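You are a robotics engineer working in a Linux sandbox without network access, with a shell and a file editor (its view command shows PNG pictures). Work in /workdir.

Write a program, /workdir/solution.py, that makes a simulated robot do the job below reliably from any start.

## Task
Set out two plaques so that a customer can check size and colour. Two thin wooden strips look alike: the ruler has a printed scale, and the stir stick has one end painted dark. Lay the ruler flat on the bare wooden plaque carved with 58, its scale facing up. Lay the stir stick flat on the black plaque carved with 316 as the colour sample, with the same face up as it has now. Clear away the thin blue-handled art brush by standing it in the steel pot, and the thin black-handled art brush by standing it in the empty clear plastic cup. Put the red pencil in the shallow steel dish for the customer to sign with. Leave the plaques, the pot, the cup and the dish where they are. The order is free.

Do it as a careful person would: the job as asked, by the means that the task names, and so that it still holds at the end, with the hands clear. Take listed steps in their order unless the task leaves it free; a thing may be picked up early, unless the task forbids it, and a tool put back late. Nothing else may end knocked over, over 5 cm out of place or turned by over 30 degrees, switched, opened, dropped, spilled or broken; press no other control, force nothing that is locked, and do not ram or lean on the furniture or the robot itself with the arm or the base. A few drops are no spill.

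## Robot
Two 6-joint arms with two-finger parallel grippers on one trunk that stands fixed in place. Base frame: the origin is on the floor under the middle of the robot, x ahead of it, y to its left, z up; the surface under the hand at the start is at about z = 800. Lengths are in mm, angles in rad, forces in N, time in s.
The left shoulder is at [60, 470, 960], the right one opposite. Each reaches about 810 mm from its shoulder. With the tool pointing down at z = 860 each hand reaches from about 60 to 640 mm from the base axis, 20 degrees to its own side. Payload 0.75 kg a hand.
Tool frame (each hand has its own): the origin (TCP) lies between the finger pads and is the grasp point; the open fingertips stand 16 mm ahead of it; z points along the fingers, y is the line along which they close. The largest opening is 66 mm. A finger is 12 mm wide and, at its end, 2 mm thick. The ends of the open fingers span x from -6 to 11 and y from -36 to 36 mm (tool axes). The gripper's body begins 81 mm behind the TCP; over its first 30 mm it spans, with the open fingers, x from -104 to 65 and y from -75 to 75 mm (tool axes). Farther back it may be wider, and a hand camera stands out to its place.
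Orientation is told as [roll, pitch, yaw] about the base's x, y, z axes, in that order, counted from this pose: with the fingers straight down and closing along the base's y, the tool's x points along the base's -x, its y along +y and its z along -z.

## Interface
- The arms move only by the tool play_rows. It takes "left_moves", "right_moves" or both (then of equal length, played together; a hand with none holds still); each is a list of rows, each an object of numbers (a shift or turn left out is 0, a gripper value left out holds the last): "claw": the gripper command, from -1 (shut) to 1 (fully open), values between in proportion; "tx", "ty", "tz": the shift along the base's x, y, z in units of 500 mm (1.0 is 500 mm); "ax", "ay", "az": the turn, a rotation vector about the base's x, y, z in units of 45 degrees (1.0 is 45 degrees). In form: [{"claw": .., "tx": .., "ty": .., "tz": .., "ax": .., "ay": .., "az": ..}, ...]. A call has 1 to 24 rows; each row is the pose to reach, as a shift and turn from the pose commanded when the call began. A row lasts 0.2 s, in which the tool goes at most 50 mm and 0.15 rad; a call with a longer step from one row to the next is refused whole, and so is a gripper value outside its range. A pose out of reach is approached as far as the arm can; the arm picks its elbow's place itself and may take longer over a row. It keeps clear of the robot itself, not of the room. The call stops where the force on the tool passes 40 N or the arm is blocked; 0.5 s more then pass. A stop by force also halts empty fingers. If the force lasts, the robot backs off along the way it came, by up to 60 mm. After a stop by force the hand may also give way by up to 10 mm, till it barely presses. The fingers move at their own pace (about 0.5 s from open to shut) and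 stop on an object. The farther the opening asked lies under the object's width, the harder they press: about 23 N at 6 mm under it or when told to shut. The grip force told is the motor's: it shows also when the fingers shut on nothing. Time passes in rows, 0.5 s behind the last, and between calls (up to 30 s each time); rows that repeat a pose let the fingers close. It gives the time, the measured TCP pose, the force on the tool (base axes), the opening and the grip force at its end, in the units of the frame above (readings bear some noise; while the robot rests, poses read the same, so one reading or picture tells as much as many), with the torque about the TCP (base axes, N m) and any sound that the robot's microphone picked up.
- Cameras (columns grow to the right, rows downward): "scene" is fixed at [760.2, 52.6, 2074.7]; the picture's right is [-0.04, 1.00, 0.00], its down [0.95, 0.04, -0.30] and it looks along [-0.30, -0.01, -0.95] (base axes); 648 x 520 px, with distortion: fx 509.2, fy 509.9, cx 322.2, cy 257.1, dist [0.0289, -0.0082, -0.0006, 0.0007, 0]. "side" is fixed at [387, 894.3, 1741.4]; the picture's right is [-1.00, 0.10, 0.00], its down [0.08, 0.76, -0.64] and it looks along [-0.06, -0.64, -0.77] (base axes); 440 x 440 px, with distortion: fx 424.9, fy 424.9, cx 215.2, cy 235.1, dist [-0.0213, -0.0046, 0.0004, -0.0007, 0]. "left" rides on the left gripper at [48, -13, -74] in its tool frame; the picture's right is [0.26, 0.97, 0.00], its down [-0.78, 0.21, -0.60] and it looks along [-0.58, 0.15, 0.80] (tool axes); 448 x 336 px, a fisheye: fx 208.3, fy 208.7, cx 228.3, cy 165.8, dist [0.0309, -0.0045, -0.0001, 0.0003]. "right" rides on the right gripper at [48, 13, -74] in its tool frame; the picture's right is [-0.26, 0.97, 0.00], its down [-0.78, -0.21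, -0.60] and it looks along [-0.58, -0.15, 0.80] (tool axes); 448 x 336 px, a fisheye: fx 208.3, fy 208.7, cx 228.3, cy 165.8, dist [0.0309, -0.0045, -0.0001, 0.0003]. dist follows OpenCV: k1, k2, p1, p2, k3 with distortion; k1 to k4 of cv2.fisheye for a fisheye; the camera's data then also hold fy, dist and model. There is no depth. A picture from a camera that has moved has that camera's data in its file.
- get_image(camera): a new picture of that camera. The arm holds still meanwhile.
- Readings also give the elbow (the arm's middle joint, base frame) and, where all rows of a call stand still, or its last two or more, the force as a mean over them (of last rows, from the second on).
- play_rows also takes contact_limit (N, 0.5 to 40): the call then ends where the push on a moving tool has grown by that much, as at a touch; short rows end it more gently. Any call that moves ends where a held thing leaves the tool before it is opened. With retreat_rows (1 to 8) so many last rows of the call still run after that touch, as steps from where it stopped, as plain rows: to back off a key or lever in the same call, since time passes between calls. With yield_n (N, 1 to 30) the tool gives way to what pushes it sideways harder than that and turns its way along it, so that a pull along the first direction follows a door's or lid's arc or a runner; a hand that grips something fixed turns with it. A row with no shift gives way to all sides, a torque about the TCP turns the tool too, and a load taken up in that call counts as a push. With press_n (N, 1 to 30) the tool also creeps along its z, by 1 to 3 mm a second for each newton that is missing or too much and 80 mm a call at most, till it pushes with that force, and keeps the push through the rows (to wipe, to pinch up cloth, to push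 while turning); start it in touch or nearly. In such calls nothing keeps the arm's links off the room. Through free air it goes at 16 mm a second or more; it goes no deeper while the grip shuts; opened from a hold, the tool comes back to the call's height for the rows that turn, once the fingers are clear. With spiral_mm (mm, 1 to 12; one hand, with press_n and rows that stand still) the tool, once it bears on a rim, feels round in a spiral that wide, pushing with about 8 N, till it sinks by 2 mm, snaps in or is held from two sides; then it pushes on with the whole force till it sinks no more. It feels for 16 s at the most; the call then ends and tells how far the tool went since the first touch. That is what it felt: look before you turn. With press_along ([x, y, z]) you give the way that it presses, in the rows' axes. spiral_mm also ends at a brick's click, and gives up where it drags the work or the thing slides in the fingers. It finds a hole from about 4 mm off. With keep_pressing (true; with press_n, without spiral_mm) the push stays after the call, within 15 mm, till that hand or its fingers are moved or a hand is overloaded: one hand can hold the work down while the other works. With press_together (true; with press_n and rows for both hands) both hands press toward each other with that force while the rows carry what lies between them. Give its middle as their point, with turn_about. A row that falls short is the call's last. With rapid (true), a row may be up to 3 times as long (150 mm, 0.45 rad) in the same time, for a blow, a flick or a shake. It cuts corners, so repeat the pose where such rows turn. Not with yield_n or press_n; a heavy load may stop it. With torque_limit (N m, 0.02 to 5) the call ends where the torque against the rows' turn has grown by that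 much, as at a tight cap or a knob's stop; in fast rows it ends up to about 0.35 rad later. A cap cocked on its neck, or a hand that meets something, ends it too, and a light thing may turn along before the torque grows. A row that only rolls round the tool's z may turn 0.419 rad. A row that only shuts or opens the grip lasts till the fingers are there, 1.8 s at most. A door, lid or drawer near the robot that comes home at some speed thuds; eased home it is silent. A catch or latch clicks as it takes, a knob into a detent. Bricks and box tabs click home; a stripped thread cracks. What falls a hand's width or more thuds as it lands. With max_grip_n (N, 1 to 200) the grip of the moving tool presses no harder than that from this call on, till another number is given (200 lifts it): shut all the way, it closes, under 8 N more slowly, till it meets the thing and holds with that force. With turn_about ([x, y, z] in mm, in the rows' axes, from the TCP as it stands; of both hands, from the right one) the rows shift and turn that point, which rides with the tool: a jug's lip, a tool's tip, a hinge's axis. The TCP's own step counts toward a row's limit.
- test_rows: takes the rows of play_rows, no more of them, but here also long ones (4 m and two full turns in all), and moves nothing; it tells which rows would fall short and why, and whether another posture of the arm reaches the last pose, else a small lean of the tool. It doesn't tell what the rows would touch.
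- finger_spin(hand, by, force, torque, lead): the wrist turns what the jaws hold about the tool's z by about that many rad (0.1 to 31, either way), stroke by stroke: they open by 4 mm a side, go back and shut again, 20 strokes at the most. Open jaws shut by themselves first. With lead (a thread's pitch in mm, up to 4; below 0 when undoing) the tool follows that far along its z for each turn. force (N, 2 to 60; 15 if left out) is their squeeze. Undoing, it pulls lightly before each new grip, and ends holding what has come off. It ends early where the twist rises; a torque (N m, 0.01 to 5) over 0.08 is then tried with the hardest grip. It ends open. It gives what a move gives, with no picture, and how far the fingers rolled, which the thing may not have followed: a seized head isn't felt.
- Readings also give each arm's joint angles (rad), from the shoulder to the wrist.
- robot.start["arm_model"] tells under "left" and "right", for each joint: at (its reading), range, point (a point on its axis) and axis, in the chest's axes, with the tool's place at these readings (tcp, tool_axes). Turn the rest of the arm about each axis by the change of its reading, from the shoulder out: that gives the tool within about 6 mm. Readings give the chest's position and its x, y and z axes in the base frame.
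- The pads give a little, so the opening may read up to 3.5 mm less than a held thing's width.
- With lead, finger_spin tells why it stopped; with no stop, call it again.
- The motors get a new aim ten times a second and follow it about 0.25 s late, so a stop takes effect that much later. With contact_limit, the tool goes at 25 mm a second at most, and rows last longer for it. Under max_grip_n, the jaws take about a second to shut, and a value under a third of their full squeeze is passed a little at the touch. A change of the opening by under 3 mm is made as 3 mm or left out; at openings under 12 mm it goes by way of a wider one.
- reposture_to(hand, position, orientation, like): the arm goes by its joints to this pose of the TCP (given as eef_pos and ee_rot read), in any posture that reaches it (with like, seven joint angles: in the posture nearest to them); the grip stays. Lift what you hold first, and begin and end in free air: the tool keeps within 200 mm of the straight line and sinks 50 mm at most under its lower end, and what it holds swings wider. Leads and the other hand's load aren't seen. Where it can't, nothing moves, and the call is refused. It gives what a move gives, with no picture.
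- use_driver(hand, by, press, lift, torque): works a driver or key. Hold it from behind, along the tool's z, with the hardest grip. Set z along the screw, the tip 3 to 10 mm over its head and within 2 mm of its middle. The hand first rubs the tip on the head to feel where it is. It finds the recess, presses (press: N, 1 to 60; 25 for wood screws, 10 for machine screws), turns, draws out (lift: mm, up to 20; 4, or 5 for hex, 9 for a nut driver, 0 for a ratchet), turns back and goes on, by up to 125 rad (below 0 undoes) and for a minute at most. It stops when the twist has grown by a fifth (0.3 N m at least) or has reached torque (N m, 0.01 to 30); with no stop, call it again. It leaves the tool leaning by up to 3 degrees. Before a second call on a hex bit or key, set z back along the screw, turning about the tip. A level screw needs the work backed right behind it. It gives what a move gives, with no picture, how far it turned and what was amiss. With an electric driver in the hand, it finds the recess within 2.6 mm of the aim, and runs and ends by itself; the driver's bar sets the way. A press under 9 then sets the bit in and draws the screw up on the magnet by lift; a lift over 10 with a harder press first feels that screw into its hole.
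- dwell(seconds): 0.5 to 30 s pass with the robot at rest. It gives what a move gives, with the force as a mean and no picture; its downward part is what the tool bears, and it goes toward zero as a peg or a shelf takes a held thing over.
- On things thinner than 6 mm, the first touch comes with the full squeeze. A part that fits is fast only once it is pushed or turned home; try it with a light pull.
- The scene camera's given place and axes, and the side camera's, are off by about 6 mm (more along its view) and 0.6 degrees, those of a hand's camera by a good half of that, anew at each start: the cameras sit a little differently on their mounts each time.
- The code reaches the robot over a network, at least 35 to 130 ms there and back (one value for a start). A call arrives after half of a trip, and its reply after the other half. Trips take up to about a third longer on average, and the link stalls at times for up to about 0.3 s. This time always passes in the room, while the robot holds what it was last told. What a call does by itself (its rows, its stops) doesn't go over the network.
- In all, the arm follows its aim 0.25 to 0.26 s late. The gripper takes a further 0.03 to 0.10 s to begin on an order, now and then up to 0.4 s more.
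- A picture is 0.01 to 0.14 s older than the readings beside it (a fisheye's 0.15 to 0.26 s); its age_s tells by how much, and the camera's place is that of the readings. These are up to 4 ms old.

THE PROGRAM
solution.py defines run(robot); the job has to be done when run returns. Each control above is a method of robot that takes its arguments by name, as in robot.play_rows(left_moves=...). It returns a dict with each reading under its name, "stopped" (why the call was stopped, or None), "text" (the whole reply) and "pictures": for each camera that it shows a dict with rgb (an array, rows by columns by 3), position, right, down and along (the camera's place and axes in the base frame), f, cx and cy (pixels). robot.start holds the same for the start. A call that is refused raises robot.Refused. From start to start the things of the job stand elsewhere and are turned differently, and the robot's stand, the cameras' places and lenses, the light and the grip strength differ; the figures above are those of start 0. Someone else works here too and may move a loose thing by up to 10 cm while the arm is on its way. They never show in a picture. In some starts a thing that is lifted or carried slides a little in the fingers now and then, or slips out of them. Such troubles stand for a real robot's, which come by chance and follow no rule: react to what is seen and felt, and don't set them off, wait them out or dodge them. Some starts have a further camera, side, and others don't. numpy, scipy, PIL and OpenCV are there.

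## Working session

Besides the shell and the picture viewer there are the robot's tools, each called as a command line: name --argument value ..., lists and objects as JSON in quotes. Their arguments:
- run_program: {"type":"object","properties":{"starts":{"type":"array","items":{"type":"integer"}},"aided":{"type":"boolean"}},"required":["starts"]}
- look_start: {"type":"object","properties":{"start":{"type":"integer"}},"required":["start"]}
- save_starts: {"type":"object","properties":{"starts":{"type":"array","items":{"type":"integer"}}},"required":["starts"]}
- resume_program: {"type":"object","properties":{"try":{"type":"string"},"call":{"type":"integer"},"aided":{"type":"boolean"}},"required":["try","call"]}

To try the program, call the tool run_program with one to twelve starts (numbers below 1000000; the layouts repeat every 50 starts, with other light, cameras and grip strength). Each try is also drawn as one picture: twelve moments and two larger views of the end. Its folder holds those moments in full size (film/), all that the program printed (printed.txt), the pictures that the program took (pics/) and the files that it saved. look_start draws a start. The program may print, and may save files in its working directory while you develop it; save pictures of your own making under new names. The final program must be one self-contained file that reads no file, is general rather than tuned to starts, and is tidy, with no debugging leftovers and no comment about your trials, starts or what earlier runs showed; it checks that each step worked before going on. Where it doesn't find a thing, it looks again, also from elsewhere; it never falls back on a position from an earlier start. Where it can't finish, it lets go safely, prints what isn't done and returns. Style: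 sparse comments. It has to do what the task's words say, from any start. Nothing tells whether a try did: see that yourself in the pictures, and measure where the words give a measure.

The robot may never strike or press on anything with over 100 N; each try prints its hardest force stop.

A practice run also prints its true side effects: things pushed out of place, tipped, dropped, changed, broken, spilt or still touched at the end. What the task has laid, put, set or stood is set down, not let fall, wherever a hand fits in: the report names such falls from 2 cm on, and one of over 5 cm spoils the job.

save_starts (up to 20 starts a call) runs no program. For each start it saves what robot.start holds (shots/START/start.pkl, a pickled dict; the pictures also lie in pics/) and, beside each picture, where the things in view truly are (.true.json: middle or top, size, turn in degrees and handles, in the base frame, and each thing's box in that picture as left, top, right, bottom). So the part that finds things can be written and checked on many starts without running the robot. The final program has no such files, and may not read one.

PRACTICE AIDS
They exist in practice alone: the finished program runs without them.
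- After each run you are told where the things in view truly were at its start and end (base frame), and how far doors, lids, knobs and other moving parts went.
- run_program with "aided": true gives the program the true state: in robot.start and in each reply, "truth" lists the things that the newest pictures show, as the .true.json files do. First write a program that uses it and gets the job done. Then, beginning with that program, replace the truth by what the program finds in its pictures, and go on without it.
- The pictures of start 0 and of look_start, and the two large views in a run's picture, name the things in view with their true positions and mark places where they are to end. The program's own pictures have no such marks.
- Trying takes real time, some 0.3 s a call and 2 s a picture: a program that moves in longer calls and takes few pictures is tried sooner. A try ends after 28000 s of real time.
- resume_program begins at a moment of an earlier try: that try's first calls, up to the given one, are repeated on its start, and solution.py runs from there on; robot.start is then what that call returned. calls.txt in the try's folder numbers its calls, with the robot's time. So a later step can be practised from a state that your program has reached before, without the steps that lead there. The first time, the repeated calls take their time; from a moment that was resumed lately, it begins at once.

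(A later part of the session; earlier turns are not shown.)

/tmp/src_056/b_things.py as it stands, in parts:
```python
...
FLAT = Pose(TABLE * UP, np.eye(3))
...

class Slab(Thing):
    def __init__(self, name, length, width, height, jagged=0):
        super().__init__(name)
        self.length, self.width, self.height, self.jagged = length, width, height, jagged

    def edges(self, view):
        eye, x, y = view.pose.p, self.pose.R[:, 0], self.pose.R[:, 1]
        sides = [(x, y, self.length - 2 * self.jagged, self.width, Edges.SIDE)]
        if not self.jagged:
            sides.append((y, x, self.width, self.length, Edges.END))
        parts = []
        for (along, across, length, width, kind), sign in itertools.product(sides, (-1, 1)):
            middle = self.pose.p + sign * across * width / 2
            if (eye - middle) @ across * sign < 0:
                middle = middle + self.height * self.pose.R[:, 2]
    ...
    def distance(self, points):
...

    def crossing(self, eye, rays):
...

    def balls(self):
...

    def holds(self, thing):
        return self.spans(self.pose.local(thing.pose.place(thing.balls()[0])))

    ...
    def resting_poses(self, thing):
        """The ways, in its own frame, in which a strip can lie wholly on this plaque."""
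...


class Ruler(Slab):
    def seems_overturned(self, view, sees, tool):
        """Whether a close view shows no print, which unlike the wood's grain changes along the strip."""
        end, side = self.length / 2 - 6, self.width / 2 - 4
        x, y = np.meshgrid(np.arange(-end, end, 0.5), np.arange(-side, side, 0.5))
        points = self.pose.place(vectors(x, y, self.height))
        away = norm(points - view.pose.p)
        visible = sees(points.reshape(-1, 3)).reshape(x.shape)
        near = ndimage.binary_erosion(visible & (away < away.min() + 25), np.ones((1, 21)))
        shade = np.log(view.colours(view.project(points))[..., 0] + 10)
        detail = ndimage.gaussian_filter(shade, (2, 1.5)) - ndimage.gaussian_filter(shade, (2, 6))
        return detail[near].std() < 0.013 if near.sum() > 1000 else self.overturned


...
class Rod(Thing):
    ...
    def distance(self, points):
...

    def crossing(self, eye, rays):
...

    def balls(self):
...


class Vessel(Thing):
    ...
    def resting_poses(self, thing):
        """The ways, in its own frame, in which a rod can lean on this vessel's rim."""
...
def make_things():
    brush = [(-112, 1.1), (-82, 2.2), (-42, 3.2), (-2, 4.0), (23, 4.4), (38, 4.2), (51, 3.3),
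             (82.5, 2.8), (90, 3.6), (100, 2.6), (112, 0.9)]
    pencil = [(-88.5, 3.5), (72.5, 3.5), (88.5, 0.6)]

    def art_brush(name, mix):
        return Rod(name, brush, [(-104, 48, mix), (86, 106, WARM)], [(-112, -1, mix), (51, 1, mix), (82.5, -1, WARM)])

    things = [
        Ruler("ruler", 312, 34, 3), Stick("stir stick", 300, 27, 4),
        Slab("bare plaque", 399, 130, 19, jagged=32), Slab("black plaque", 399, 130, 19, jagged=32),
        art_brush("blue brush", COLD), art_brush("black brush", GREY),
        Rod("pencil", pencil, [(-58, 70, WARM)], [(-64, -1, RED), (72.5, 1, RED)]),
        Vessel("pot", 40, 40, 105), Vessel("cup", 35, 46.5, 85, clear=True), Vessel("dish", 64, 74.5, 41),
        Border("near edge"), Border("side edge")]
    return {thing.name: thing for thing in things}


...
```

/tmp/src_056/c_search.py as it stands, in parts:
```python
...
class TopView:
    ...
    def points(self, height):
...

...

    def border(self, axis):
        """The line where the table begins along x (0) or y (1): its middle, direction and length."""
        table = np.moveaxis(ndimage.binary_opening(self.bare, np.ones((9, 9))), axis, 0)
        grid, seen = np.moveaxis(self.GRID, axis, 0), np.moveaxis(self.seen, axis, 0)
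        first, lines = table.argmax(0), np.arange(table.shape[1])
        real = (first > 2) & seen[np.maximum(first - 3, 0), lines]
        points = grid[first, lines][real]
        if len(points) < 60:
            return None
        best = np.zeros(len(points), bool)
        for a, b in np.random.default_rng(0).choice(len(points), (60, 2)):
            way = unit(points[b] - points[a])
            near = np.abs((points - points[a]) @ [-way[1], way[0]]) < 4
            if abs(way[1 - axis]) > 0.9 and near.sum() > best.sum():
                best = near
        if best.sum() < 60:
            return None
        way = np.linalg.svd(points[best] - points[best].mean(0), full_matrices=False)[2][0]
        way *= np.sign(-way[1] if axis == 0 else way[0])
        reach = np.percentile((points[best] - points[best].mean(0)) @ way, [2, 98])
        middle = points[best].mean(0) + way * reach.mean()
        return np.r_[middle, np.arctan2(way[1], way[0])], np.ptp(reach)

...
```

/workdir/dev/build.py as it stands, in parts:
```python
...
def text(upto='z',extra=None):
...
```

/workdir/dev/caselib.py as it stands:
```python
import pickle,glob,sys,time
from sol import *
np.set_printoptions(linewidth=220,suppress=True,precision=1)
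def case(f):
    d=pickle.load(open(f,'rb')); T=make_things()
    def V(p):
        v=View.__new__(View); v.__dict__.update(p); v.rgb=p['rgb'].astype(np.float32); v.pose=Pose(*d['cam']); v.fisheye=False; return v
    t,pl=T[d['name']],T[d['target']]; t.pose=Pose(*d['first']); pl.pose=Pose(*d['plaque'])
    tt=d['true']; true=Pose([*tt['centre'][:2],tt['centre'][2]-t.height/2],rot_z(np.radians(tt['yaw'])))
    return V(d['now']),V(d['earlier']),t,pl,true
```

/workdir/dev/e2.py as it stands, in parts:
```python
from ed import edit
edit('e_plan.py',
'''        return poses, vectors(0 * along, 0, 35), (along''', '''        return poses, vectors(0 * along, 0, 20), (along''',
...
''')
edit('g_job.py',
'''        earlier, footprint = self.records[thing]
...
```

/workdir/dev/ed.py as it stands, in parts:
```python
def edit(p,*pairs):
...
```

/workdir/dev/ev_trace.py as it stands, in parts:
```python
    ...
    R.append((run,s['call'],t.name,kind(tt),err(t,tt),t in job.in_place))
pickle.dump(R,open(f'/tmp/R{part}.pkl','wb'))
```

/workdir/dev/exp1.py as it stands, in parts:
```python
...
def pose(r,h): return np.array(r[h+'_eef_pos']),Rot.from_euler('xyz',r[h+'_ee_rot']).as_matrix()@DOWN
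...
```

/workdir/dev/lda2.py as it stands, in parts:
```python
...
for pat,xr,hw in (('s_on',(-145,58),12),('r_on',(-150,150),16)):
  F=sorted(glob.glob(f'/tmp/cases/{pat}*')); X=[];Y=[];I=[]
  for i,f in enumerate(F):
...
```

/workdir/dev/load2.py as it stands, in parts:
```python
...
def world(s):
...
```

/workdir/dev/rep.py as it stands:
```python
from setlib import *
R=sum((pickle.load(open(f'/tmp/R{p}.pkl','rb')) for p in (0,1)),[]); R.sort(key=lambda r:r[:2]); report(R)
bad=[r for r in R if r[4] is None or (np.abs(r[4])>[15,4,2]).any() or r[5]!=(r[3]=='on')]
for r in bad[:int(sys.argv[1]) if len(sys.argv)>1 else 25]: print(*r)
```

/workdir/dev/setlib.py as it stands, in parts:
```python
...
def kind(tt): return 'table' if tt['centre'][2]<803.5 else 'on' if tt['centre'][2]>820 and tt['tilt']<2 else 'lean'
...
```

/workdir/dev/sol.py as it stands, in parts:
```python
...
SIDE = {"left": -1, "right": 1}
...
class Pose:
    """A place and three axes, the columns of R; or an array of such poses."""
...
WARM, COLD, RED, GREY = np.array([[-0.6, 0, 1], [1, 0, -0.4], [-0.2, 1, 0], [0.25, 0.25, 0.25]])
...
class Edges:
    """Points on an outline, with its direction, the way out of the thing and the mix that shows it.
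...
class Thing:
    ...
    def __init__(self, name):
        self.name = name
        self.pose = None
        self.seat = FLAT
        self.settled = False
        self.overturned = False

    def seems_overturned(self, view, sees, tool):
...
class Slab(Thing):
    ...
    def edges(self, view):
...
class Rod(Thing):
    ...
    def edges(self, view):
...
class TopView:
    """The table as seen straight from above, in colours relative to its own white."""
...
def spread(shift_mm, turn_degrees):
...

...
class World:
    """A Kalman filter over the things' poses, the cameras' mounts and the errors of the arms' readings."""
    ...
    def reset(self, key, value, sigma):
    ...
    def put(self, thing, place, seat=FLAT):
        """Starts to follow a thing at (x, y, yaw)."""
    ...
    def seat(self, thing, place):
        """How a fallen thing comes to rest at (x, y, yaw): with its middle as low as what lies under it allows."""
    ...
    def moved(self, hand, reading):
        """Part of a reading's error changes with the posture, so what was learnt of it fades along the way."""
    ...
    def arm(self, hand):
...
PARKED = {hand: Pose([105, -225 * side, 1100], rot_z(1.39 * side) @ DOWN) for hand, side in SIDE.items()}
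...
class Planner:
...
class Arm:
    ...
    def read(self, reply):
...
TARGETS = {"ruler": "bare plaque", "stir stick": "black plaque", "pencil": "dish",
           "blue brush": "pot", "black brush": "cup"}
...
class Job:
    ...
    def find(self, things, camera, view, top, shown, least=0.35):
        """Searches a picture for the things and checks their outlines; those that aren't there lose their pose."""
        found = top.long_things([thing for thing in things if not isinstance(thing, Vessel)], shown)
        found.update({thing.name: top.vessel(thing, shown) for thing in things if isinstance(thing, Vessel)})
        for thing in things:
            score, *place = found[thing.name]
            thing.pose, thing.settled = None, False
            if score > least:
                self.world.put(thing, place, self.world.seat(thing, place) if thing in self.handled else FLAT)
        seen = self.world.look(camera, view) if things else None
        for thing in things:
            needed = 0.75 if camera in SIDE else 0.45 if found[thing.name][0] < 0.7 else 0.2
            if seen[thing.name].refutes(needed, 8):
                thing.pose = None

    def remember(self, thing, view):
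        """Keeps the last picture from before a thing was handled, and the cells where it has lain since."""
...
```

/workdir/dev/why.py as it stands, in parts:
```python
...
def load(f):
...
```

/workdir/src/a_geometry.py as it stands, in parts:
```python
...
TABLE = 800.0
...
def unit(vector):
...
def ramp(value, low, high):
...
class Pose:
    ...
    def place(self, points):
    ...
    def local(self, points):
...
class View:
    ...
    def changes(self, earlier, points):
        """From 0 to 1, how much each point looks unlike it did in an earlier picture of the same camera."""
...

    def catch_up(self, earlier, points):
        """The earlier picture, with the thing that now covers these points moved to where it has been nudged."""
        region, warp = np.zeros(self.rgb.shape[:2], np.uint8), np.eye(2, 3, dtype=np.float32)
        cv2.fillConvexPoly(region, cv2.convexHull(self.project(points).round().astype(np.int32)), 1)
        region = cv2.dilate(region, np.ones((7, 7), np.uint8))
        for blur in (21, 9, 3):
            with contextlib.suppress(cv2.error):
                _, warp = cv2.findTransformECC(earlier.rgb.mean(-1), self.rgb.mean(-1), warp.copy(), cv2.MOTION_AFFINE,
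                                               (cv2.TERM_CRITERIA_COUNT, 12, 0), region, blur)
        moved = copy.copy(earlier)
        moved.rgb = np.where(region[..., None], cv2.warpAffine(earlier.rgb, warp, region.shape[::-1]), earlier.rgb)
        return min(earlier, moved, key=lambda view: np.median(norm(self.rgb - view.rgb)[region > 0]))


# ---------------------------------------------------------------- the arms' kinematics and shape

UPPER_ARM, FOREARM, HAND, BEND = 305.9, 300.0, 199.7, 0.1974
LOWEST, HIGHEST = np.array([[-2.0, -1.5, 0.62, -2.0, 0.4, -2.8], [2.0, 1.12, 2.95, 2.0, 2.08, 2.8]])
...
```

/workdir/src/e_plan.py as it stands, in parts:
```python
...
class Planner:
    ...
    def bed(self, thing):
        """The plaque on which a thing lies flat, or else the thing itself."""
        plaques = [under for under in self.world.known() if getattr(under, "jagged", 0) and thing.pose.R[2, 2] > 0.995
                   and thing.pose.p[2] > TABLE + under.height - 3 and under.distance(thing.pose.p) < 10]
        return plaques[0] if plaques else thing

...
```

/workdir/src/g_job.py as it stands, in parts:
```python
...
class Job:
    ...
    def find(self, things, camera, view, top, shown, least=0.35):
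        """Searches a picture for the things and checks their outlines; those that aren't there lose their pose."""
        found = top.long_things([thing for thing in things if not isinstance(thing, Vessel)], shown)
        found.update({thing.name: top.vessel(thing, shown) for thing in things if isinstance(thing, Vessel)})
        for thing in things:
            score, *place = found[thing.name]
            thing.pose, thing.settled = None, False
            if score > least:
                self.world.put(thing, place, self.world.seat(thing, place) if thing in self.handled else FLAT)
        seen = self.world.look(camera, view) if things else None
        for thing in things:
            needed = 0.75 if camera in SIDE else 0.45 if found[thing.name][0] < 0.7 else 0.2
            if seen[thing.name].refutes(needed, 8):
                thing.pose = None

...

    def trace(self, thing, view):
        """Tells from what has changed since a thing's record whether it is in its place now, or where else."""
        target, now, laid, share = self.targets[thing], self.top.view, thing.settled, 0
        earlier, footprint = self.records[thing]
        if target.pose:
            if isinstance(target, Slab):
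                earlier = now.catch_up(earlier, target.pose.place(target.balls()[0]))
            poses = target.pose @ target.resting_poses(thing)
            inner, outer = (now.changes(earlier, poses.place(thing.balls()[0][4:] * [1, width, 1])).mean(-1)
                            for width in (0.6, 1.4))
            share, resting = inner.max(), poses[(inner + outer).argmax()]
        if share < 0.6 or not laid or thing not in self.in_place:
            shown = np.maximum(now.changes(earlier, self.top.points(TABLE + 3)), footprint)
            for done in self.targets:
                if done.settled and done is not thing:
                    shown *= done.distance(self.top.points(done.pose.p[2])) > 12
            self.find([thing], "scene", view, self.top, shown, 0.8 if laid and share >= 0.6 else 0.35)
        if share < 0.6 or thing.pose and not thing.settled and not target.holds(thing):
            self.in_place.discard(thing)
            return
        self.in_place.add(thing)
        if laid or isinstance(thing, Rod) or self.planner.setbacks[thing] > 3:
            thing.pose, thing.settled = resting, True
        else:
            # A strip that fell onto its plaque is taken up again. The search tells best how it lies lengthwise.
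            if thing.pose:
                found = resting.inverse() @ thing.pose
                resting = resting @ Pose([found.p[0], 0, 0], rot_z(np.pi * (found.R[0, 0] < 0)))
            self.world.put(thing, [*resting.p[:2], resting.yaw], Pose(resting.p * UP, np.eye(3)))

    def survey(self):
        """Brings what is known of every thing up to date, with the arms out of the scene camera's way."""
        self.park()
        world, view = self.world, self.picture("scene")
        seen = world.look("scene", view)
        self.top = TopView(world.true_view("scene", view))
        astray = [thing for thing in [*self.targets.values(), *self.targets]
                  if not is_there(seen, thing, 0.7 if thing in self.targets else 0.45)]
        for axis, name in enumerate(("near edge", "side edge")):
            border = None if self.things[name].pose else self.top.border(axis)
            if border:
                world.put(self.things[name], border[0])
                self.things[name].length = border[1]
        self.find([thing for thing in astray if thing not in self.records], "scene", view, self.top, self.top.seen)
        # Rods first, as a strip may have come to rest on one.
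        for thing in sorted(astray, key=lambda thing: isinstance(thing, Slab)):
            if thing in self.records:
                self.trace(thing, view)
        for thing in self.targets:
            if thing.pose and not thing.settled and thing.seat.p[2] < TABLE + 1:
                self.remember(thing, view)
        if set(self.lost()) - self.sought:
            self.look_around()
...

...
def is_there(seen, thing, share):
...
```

```bash
cd /workdir/dev; export OMP_NUM_THREADS=1; cat > e3.py <<'E'
from ed import edit
import re
p='/workdir/src/a_geometry.py'; s=open(p).read()
a=s.index('\n    def catch_up'); b=s.index('\n\n# ---------------------------------------------------------------- the arms')
open(p,'w').write(s[:a]+s[b:])
edit('b_things.py',
'''class Slab(Thing):
    def __init__(self, name, length, width, height, jagged=0):
        super().__init__(name)
        self.length, self.width, self.height, self.jagged = length, width, height, jagged
''', '''class Slab(Thing):
    jagged = 0

    def __init__(self, name, length, width, height):
        super().__init__(name)
        self.length, self.width, self.height = length, width, height
''',
('''    def holds(self, thing):
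        return self.spans''', '''class Ruler(Slab):'''),
'''
class Plaque(Slab):
    """tint: the mix of log colours in which its strip differs from it by more than 1."""

    jagged = 32

    def __init__(self, name, tint):
        super().__init__(name, 399, 130, 19)
        self.tint = np.array(tint)

    def holds(self, thing):
        corners = self.pose.local(thing.pose.place(thing.balls()[0]))
        return (np.abs(corners[:, :2]) < [self.length / 2 - 8, self.width / 2 - 1]).all()


''',
'''        Slab("bare plaque", 399, 130, 19, jagged=32), Slab("black plaque", 399, 130, 19, jagged=32),
''', '''        Plaque("bare plaque", [72, -77.5, 16]), Plaque("black plaque", [-2.6, 2.8, 1.4]),
''')
edit('c_search.py',
'''    def border(self, axis):''', '''    def paint_out(self, plaque, shown):
        """Of the cells that a plaque covers, shows just those that have the colour of its strip."""
        eye = self.view.pose.p
        rays = unit(self.points(TABLE + 3) - eye).reshape(-1, 3)
        covered = np.isfinite(plaque.crossing(eye, rays)).reshape(shown.shape)
        tint = np.log(cv2.GaussianBlur(self.rgb, (0, 0), 1) + 0.05) @ plaque.tint
        return np.where(covered, ramp(tint - np.median(tint[covered]), 0.8, 1.4), shown) if covered.any() else shown

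    def border(self, axis):''')
edit('e_plan.py', '''if getattr(under, "jagged", 0) and thing''', '''if isinstance(under, Plaque) and thing''',
'''    if isinstance(target, Slab):
        tilts''', '''    if isinstance(target, Plaque):
        tilts''')
edit('g_job.py',
'''            if score > least:
                self.world.put(thing, place, self.world.seat(thing, place) if thing in self.handled else FLAT)
''', '''            if score > least and thing in self.handled:
                # What lies above the table seems farther from the camera than it is.
                eye, height = top.view.pose.p, self.world.seat(thing, place).p[2] - TABLE
                place[:2] += (eye[:2] - place[:2]) * height / (eye[2] - TABLE)
                self.world.put(thing, place, self.world.seat(thing, place))
            elif score > least:
                self.world.put(thing, place)
''',
('''    def trace(self, thing, view):''', '''    def survey(self):'''),
'''    def news(self, thing):
        """The cells in which to look for a thing that has a record: where it has lain, and what has changed since."""
        earlier, footprint = self.records[thing]
        shown = np.maximum(self.top.view.changes(earlier, self.top.points(TABLE + 3)), footprint)
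        for known in self.targets:
            if known.pose and known is not thing and (known.settled or isinstance(known, Slab)):
                shown *= known.distance(self.top.points(known.pose.p[2])) > 12
        return shown

    def trace_strip(self, strip, view):
        """Tells whether a strip lies on its plaque. One that got there by falling is to be taken up and laid again."""
        plaque, laid, shown = self.targets[strip], strip.settled, self.news(strip)
        self.find([strip], "scene", view, self.top, self.top.paint_out(plaque, shown) if plaque.pose else shown)
        there = bool(strip.pose and plaque.pose and plaque.holds(strip))
        strip.settled = there and (laid or self.planner.setbacks[strip] > 3)
        return there

    def trace_rod(self, rod, view):
        """Tells from what has changed since its record whether a rod leans in its vessel, and finds it if not."""
        vessel, laid, share = self.targets[rod], rod.settled, 0
        if vessel.pose:
            poses, earlier = vessel.pose @ vessel.resting_poses(rod), self.records[rod][0]
            shares = self.top.view.changes(earlier, poses.place(rod.balls()[0][4:])).mean(-1)
            share, resting = shares.max(), poses[shares.argmax()]
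        if share < 0.6 or not laid or rod not in self.in_place:
            self.find([rod], "scene", view, self.top, self.news(rod), 0.8 if laid and share >= 0.6 else 0.35)
        if share < 0.6 or rod.pose and not rod.settled and not vessel.holds(rod):
            return False
        rod.pose, rod.settled = resting, True
        return True

''',
'''                  if not is_there(seen, thing, 0.7 if thing in self.targets else 0.45)]
''', '''                  if thing.seat.p[2] > TABLE + 1 or not is_there(seen, thing, 0.7 if thing in self.targets else 0.45)]
''',
'''            if thing in self.records:
                self.trace(thing, view)
''', '''            if thing in self.records:
                self.in_place.discard(thing)
''')
E
python e3.py; grep -n "in_place" ../src/*.py
```

```text
../src/g_job.py:20:        self.practised, self.in_place, self.handled, self.regripped, self.sought = (set() for _ in range(5))
../src/g_job.py:86:        if share < 0.6 or not laid or rod not in self.in_place:
../src/g_job.py:110:                self.in_place.discard(thing)
../src/g_job.py:208:        self.in_place.discard(thing)
../src/g_job.py:348:        if thing not in job.in_place or thing.overturned:
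```

```bash
cd /workdir/dev; export OMP_NUM_THREADS=1; cat > e4.py <<'E'
from ed import edit
edit('b_things.py', '''        self.settled = False
        self.overturned = False
''', '''        self.settled = self.in_place = self.overturned = False
''')
edit('g_job.py',
'''        self.practised, self.in_place, self.handled, self.regripped, self.sought = (set() for _ in range(5))
''', '''        self.practised, self.handled, self.regripped, self.sought = (set() for _ in range(4))
''',
'''            score, *place = found[thing.name]
''', '''            score, place = found[thing.name][0], np.array(found[thing.name][1:])
''',
'''            if known.pose and known is not thing and (known.settled or isinstance(known, Slab)):
''', '''            alike = isinstance(thing, Slab) and isinstance(known, Slab)
            if known.pose and known is not thing and (known.settled or alike):
''',
'''rod not in self.in_place:''', '''not rod.in_place:''',
'''                self.in_place.discard(thing)
        for thing in self.targets:''', '''                thing.in_place = (self.trace_rod if isinstance(thing, Rod) else self.trace_strip)(thing, view)
        for thing in self.targets:''',
'''        self.in_place.discard(thing)
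        arm.touch''', '''        thing.in_place = False
        arm.touch''',
'''        if thing not in job.in_place or thing.overturned:''', '''        if not thing.in_place or thing.overturned:''')
E
python e4.py; python - <<'E'
import build; open('sol.py','w').write(build.text())
E
cat > ev2.py <<'E'
from caselib import *
import os,hashlib
part=int(sys.argv[1]); pat=sys.argv[2]; mode=sys.argv[3]; R=[]
CF=f'/tmp/found{part}.pkl'; CACHE=pickle.load(open(CF,'rb')) if os.path.exists(CF) else {}
_lt=TopView.long_things
def lt(s,things,shown):
    if KEY not in CACHE: CACHE[KEY]=_lt(s,things,shown)
    return CACHE[KEY]
TopView.long_things=lt
_so=World.standing_out
def so(w,view,thing,edges):
    k0=edges.kind.copy(); out=_so(w,view,thing,edges)
    ch=out.kind==Edges.ANY
    if mode=='none': return out[~ch]
    if mode=='any': return out
    mix={'grey':-GREY,'red':np.array([-1,0,0]),'tint':np.array([-3,3,-.7]),'tint2':np.array([-1.6,1.2,-.3])}[mode]
    if thing.name!='ruler': mix=-GREY
    out.mix=np.where(ch[:,None],mix,out.mix); out.kind[ch]=np.where(np.abs(out.out[ch]@thing.pose.R[:,0])>.7,Edges.END,Edges.SIDE); return out
if mode!='src': World.standing_out=so
for f in sorted(glob.glob(f'/tmp/cases/{pat}*'))[part::2]:
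    KEY=f; now,e,t0,pl0,true=case(f); tt=pickle.load(open(f,'rb'))['true']
    job=Job.__new__(Job); w=job.world=World({}); job.things=w.things; job.planner=Planner(w)
    job.targets={w.things[n]:w.things[g] for n,g in TARGETS.items()}
    for h in SIDE: w.moved(h,PARKED[h]); w.openings[h]=66
    w.reset('scene',0,spread(.3,.01)); t,pl=w.things[t0.name],w.things[pl0.name]
    w.put(pl,[*pl0.pose.p[:2],pl0.pose.yaw]); w.reset(pl.name,[*pl0.pose.p[:2],pl0.pose.yaw],[.6,.6,.006]); w.put(t,[*t0.pose.p[:2],t0.pose.yaw])
    job.records={}; job.handled=set(); job.top=TopView(now); job.remember(t,e); job.handled.add(t)
    t.pose=Pose(t.pose.p,true.R)
    there=job.trace_strip(t,now)
    d=t.pose and np.r_[true.local(t.pose.p)[:2],(np.degrees(t.pose.yaw)-tt['yaw']+90)%180-90]
    R.append((f.split('/')[-1][:-4],round(CACHE[f][t.name][0],2),t.name,f.split('_')[1],d,there))
pickle.dump(R,open(f'/tmp/R{part}.pkl','wb')); pickle.dump(CACHE,open(CF,'wb'))
E
rm -f /tmp/found?.pkl; time (python ev2.py 0 r_ any & python ev2.py 1 r_ any; wait); python rep.py
```

```text
ruler on 205 lost 0 in place 200 median [1.2 1.1 0.2] p95 [2.8 2.8 1.6] max [4.3 8.4 2.8] bad 11
ruler lean 7 lost 0 in place 1 median [1.5 0.5 0.2] p95 [6.1 1.7 0.5] max [7.8 1.9 0.5] bad 0
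ruler table 54 lost 0 in place 0 median [0.3 0.3 0.3] p95 [1.2 0.9 0.5] max [833.5  62.2   0.5] bad 1
r_lean_023_start128_167 0.98 ruler lean [ 2.1  1.9 -0.1] True
r_on_005_start0_33 0.98 ruler on [ 1.3 -5.6 -0.7] False
r_on_007_start8_22 0.98 ruler on [ 0.1 -6.1 -0.3] True
r_on_014_start52_190 0.97 ruler on [-0.2  0.8  0.2] False
r_on_023_start129_29 0.99 ruler on [-0.2 -5.9 -0.2] True
r_on_023_start135_28 0.99 ruler on [-0.9 -3.2 -2.1] True
r_on_027_start150_29 1.0 ruler on [ 0.5 -2.1 -2.5] True
r_on_027_start163_30 0.99 ruler on [ 1.6 -6.4  0.3] True
r_on_031_start171_34 0.99 ruler on [-1.8 -8.4 -2.8] False
r_on_034_start189_28 0.98 ruler on [ 0.6 -5.8 -0.2] True
r_on_050_start3000_26 0.99 ruler on [ 1.  -5.3  0.2] True
r_on_061_start6000_27 0.98 ruler on [ 1.1 -4.8  0.3] True
r_on_061_start6009_28 0.96 ruler on [-0.2 -0.9 -0.4] False
r_on_061_start6034_47 0.98 ruler on [ 1.7 -0.2 -1.5] False
r_on_061_start6040_64 0.98 ruler on [-2.4 -6.1 -0.1] True
r_table_024_start151_110 0.4 ruler table [833.5  62.2  -0.3] False
real	1m49.442s
user	3m25.226s
sys	0m7.910s
```

```bash
cd /workdir; ls; ls dev | head -80; wc -l src/*.py; ls runs | tail -8
```

```text
dev
pics
runs
shots
solution.py
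src
start0
view
al.py
al2.py
boot.pkl
boot.py
build.py
c1.py
c2.py
c3.py
c4.py
caselib.py
ch.py
chg.py
dropexp.py
e1.py
e2.py
e3.py
e4.py
ed.py
ends.py
ev.py
ev2.py
ev_trace.py
exp1.py
exp10.py
exp2.py
exp3.py
exp4.py
exp5.py
exp6.py
exp7.py
exp8.py
exp9.py
faces.py
faces2.py
faces3.py
faces_s.py
fing.py
fing2.py
firsts.pkl
firsts.py
fit2.py
fitpost.py
fleck.py
fleck10.py
fleck2.py
fleck3.py
fleck4.py
fleck5.py
fleck6.py
fleck7.py
fleck8.py
fleck9.py
flipexp.py
fr.py
fz.py
gr.py
grab.py
held.py
held2.py
hy.py
inplace.py
laststate.py
lda.py
lda2.py
lo.py
lo2.py
load2.py
low.py
lr.py
lying.py
m.py
margins.py
mc.py
mc2.py
mkcases.py
mkset.py
mont.py
moves.py
mv.py
mv2.py
  236 src/a_geometry.py
  287 src/b_things.py
  212 src/c_search.py
  375 src/d_world.py
  343 src/e_plan.py
  114 src/f_arm.py
  350 src/g_job.py
 1917 total
061_start6009
061_start6013
061_start6027
061_start6028
061_start6034
061_start6039
061_start6040
replay
```

```bash
cd /workdir; cat src/g_job.py
```

```text
# ---------------------------------------------------------------- the job

TARGETS = {"ruler": "bare plaque", "stir stick": "black plaque", "pencil": "dish",
           "blue brush": "pot", "black brush": "cup"}
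LOOKOUTS = [(hand, Pose([x, -y * SIDE[hand], 1090], DOWN)) for x, y in ((280, 400), (330, 150)) for hand in SIDE]
MOST_SETBACKS, MOST_ROUNDS = 9, 50


class Job:
    def __init__(self, robot):
        self.robot = robot
        views = {hand: View(robot.start["pictures"][hand]) for hand in SIDE}
        self.world = World({hand: read_pose(robot.start, hand).inverse() @ view.pose for hand, view in views.items()})
        self.things = self.world.things
        self.targets = {self.things[name]: self.things[target] for name, target in TARGETS.items()}
        self.arms = {hand: Arm(robot, self.world, hand) for hand in SIDE}
        self.planner = Planner(self.world)
        self.top = None
        self.records, self.taken_at = {}, {}
        self.practised, self.handled, self.regripped, self.sought = (set() for _ in range(4))
        for hand, view in views.items():
            self.world.align(hand, view)

    # ------------------------------------------------------------ looking

    def picture(self, camera):
        view = View(self.robot.get_image(camera=camera)["pictures"][camera])
        if camera in SIDE:
            self.world.moved(camera, view.pose @ self.world.mounts[camera].inverse())
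        return view

    def look(self, camera):
        return self.world.look(camera, self.picture(camera))

    def find(self, things, camera, view, top, shown, least=0.35):
        """Searches a picture for the things and checks their outlines; those that aren't there lose their pose."""
        found = top.long_things([thing for thing in things if not isinstance(thing, Vessel)], shown)
        found.update({thing.name: top.vessel(thing, shown) for thing in things if isinstance(thing, Vessel)})
        for thing in things:
            score, place = found[thing.name][0], np.array(found[thing.name][1:])
            thing.pose, thing.settled = None, False
            if score > least and thing in self.handled:
                # What lies above the table seems farther from the camera than it is.
                eye, height = top.view.pose.p, self.world.seat(thing, place).p[2] - TABLE
                place[:2] += (eye[:2] - place[:2]) * height / (eye[2] - TABLE)
                self.world.put(thing, place, self.world.seat(thing, place))
            elif score > least:
                self.world.put(thing, place)
        seen = self.world.look(camera, view) if things else None
        for thing in things:
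            needed = 0.75 if camera in SIDE else 0.45 if found[thing.name][0] < 0.7 else 0.2
            if seen[thing.name].refutes(needed, 8):
                thing.pose = None

    def remember(self, thing, view):
        """Keeps the last picture from before a thing was handled, and the cells where it has lain since."""
        if thing not in self.handled or thing not in self.records:
            self.records[thing] = view, False
        earlier, footprint = self.records[thing]
        self.records[thing] = earlier, footprint | (thing.distance(self.top.points(TABLE + 3)) < 10)

    def news(self, thing):
        """The cells in which to look for a thing that has a record: where it has lain, and what has changed since."""
        earlier, footprint = self.records[thing]
        shown = np.maximum(self.top.view.changes(earlier, self.top.points(TABLE + 3)), footprint)
        for known in self.targets:
            alike = isinstance(thing, Slab) and isinstance(known, Slab)
            if known.pose and known is not thing and (known.settled or alike):
                shown *= known.distance(self.top.points(known.pose.p[2])) > 12
        return shown

    def trace_strip(self, strip, view):
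        """Tells whether a strip lies on its plaque. One that got there by falling is to be taken up and laid again."""
        plaque, laid, shown = self.targets[strip], strip.settled, self.news(strip)
        self.find([strip], "scene", view, self.top, self.top.paint_out(plaque, shown) if plaque.pose else shown)
        there = bool(strip.pose and plaque.pose and plaque.holds(strip))
        strip.settled = there and (laid or self.planner.setbacks[strip] > 3)
        return there

    def trace_rod(self, rod, view):
        """Tells from what has changed since its record whether a rod leans in its vessel, and finds it if not."""
        vessel, laid, share = self.targets[rod], rod.settled, 0
        if vessel.pose:
            poses, earlier = vessel.pose @ vessel.resting_poses(rod), self.records[rod][0]
            shares = self.top.view.changes(earlier, poses.place(rod.balls()[0][4:])).mean(-1)
            share, resting = shares.max(), poses[shares.argmax()]
        if share < 0.6 or not laid or not rod.in_place:
            self.find([rod], "scene", view, self.top, self.news(rod), 0.8 if laid and share >= 0.6 else 0.35)
        if share < 0.6 or rod.pose and not rod.settled and not vessel.holds(rod):
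            return False
        rod.pose, rod.settled = resting, True
        return True

    def survey(self):
        """Brings what is known of every thing up to date, with the arms out of the scene camera's way."""
        self.park()
        world, view = self.world, self.picture("scene")
        seen = world.look("scene", view)
        self.top = TopView(world.true_view("scene", view))
        astray = [thing for thing in [*self.targets.values(), *self.targets]
                  if thing.seat.p[2] > TABLE + 1 or not is_there(seen, thing, 0.7 if thing in self.targets else 0.45)]
        for axis, name in enumerate(("near edge", "side edge")):
            border = None if self.things[name].pose else self.top.border(axis)
            if border:
                world.put(self.things[name], border[0])
                self.things[name].length = border[1]
        self.find([thing for thing in astray if thing not in self.records], "scene", view, self.top, self.top.seen)
        # Rods first, as a strip may have come to rest on one.
        for thing in sorted(astray, key=lambda thing: isinstance(thing, Slab)):
            if thing in self.records:
                thing.in_place = (self.trace_rod if isinstance(thing, Rod) else self.trace_strip)(thing, view)
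        for thing in self.targets:
            if thing.pose and not thing.settled and thing.seat.p[2] < TABLE + 1:
                self.remember(thing, view)
        if set(self.lost()) - self.sought:
            self.look_around()
        self.sought = set(self.lost())

    def lost(self):
        return [thing for thing in [*self.targets.values(), *self.targets] if not thing.pose]

    def find_from(self, hand, view, things):
        """Searches the table below a hand's camera, leaving out what other things cover."""
        top = TopView(self.world.true_view(hand, view))
        points, eye = top.points(TABLE).reshape(-1, 3), top.view.pose.p
        rays = unit(points - eye)
        shown = self.world.sight(hand, top.view)(points) & (rays[:, 2] < -0.55)
        for known in self.world.known():
            if known not in things:
                shown[shown] = np.isinf(known.crossing(eye, rays[shown]))
        self.find(things, hand, view, top, ndimage.binary_erosion(shown.reshape(top.seen.shape), iterations=2), 0.5)

    def look_around(self):
        for hand, lookout in LOOKOUTS:
            if self.lost():
                self.travel(self.arms[hand], lookout, 66)
                view = self.picture(hand)
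                self.world.look(hand, view)
                self.find_from(hand, view, self.lost())
                self.park()

    def confirm(self, hand, thing):
        view = self.picture(hand)
        state = self.world.state()
        if not is_there(self.world.look_at(hand, view, thing), thing, 0.6):
            self.world.restore(state)
            if self.planner.setbacks[thing] and self.arms[hand].tool.p[2] > TABLE + HOVER / 2:
                self.find_from(hand, view, [thing])
            raise Setback(f"the {thing.name} is not where it was")
        return self.world.true_view(hand, view)

    def check_face(self, hand, thing, view):
        if thing.seems_overturned(view, self.world.sight(hand, view), self.world.tool(hand)) != thing.overturned:
            thing.overturned = not thing.overturned
            raise Setback(f"the {thing.name} lies {'upside down' if thing.overturned else 'the right way up'}")

    def check_grip(self, hand, seen):
        """The marks along a rod may be too faint to see, so their absence counts only once."""
        thing = self.world.held[hand]
        slid = isinstance(thing, Rod) and thing not in self.regripped and seen[thing.name, "ends"].refutes(0.25, 3)
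        if slid or seen[thing.name, "sides"].refutes(0.5, 5) or self.world.swing(hand) > 0.2:
            self.regripped.add(thing)
            raise Setback(f"the {thing.name} has shifted in the fingers")

    def check_delivery(self, hand, target):
        seen = self.look(hand)
        if target in self.targets.values():
            self.check_grip(hand, seen)
            if seen[target.name].refutes(0.35, 15) or self.look("scene")[target.name].refutes(0.35, 6):
                raise Setback(f"the {target.name} is not where it was")

    # ------------------------------------------------------------ moving

    def travel(self, arm, pose, opening=None):
        stops = self.planner.route(arm.hand, pose, max(arm.opening, opening or 0))
        arm.follow(stops, 28 if self.world.held[arm.hand] else 42, opening)

    def cross_high(self, arm, end):
        """Takes a rod up and across to above the end, so that it catches on nothing if it swings down."""
        for pose in (arm.tool, end) if isinstance(self.world.held[arm.hand], Rod) else ():
            self.travel(arm, raised(arm.hand, pose, TABLE + 290))

    def park(self):
        for hand, arm in self.arms.items():
            if not arm.is_at(PARKED[hand], 30) and not self.world.held[hand]:
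                self.travel(arm, PARKED[hand], 66)

    def approach(self, plan, opening):
        """Comes down on a thing step by step, looking at it on the way, until the fingertips touch."""
        arm, thing = self.arms[plan.hand], plan.thing

        def above(height):
            return (thing.pose @ plan.grasp).shifted(height * UP)

        if plan.hand not in self.practised:
            self.travel(arm, raised(plan.hand, above(0), TABLE + 220), jaw_gap(thing))
            self.confirm(plan.hand, thing)
            self.practised.add(plan.hand)
        self.travel(arm, raised(plan.hand, above(0), above(HOVER).p[2]), opening)
        self.confirm(plan.hand, thing)
        arm.settle(above(35), 4)
        for _ in range(3):
            arm.settle(above(11), 1.3)
            view = self.confirm(plan.hand, thing)
            if arm.is_at(above(11), 2.2):
                break
        self.check_face(plan.hand, thing, view)
        self.handled.add(thing)
        thing.in_place = False
        arm.touch(above(0))

    def drag(self, plan):
        arm = self.arms[plan.hand]
        self.approach(plan, 0)
        arm.follow(between(arm.tool, arm.tool.shifted(plan.entry), 10), step=4, push=LIGHT_PUSH)
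        arm.slide(arm.tool.shifted(45 * UP), 10)

    def pick(self, plan):
        arm, thing = self.arms[plan.hand], plan.thing
        self.approach(plan, jaw_gap(thing))
        arm.grip()
        if not 0.45 * thing.width < arm.opening < thing.width + 4:
            raise Setback(f"the fingers did not get hold of the {thing.name}")
        bed = self.planner.bed(thing)
        self.world.loosen(bed.name, [6, 6, 0.02])
        self.world.take(plan.hand, thing)
        self.taken_at[plan.hand] = arm.tool
        arm.slide(arm.tool.shifted((38 if bed is thing else 22) * UP), 10)
        self.look(plan.hand)

    def turn_over(self, plan):
        arm, thing = self.arms[plan.hand], plan.thing
        way = list(thing.pose @ somersault(thing, plan.grasp))
        self.pick(plan)
        with arm.loose_grip():
            arm.follow(way[:3])
        arm.follow(way[3:])
        thing.overturned = False
        self.let_go(arm)

    def deliver(self, plan):
        hand, thing, target = plan.hand, plan.thing, plan.target
        arm, world = self.arms[hand], self.world

        def on_way(share):
            return target.pose @ plan.goal.shifted(share * plan.entry) @ world.grip(hand).inverse()

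        self.cross_high(arm, on_way(1))
        if isinstance(target, Vessel):
            self.check_grip(hand, self.look(hand))
        self.travel(arm, on_way(1))
        self.check_delivery(hand, target)
        if isinstance(target, Vessel):
            arm.settle(on_way(1), 3)
            arm.settle(on_way(0.4), 3)
            self.check_delivery(hand, target)
            arm.settle(on_way(0.12), 2, tries=3)
            arm.settle(on_way(0), 2.5, tries=2)
        else:
            jutting = max(0, TABLE + target.height + 1 - lowest_tip(on_way(0), thing.width))
            arm.settle(on_way(0.4).shifted(jutting * UP), 3)
            arm.settle(on_way(0).shifted(jutting * UP), 1.5, tries=3)
        thing.settled = target in self.targets.values()
        self.let_go(arm)

    def let_go(self, arm):
        thing, self.world.held[arm.hand] = self.world.held[arm.hand], None
        if not thing.settled:
            place = [*thing.pose.p[:2], thing.pose.yaw]
            self.world.put(thing, place, self.world.seat(thing, place))
        arm.set_opening(thing.width + (11 if isinstance(thing, Slab) else 20))
        arm.slide(arm.tool.shifted(-50 * arm.tool.R[:, 2]), 12)

    def put_back(self):
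        """Lays what a hand still holds down where it was taken from."""
        for hand, arm in self.arms.items():
            if self.world.held[hand]:
                place = self.taken_at[hand]
                self.cross_high(arm, place)
                self.travel(arm, place.shifted(30 * UP))
                arm.settle(place.shifted(14 * UP), 3)
                arm.settle(place.shifted(2.5 * UP), 1.5, tries=3)
                self.let_go(arm)

    def back_off(self):
        """After a setback: frees the fingers of whatever they have caught and lifts them, unless they hold a strip."""
        for hand, arm in self.arms.items():
            if arm.tool.p[2] < TABLE + 250 and not isinstance(self.world.held[hand], Slab):
                if not self.world.held[hand] and arm.opening > 2:
                    arm.set_opening(arm.opening + 10 * arm.squeezing)
                arm.slide(raised(hand, arm.tool, arm.tool.p[2] + 60), 10)

    # ------------------------------------------------------------ deciding

    def next_plan(self):
        planner = self.planner
        waiting = [thing for thing, target in self.targets.items()
                   if thing.pose and target.pose and not thing.settled and planner.setbacks[thing] < MOST_SETBACKS]
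        plans = []
        for thing in sorted(waiting, key=lambda thing: planner.setbacks[thing] // 3):
            plans.append(planner.plan(thing, self.targets[thing], self.top))
            if plans[-1] and plans[-1].cost < 22:
                break
        if waiting and not any(plans) and planner.platform_front == PLATFORM_FRONT:
            # The cameras' errors can make a thing seem nearer to the platform than it is.
            planner.platform_front -= 10
            return self.next_plan()
        return cheapest(plans)

    def carry(self, plan):
        self.pick(plan)
        onward = self.planner.onward(plan.hand, plan.target)
        if not onward:
            raise Setback(f"the {plan.thing.name} cannot be taken on as it lies in the fingers")
        self.deliver(onward)

    def work(self):
        for _ in range(MOST_ROUNDS):
            plan = None
            try:
                self.put_back()
                self.survey()
                plan = self.next_plan()
                if not plan:
                    break
                {"carry": self.carry, "drag": self.drag, "turn": self.turn_over}[plan.means](plan)
            except (Setback, np.linalg.LinAlgError) as setback:
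                print(f"Trying again: {setback}.")
                self.planner.setbacks[plan and plan.thing] += 1
                with contextlib.suppress(Setback):
                    self.back_off()

    def wind_up(self):
        for step in (self.put_back, self.back_off, self.park):
            with contextlib.suppress(Setback):
                step()


def is_there(seen, thing, share):
    outline, ends = seen[thing.name], seen[thing.name, "ends"]
    return outline.confirms(share - 0.15 * ends.confirms(0.8, 3), 8) and not ends.refutes(0.25, 3)


def run(robot):
    job = Job(robot)
    job.work()
    job.wind_up()
    for thing, target in job.targets.items():
        if not thing.in_place or thing.overturned:
            print(f"Not done: the {thing.name} is not in its place at the {target.name}.")
```

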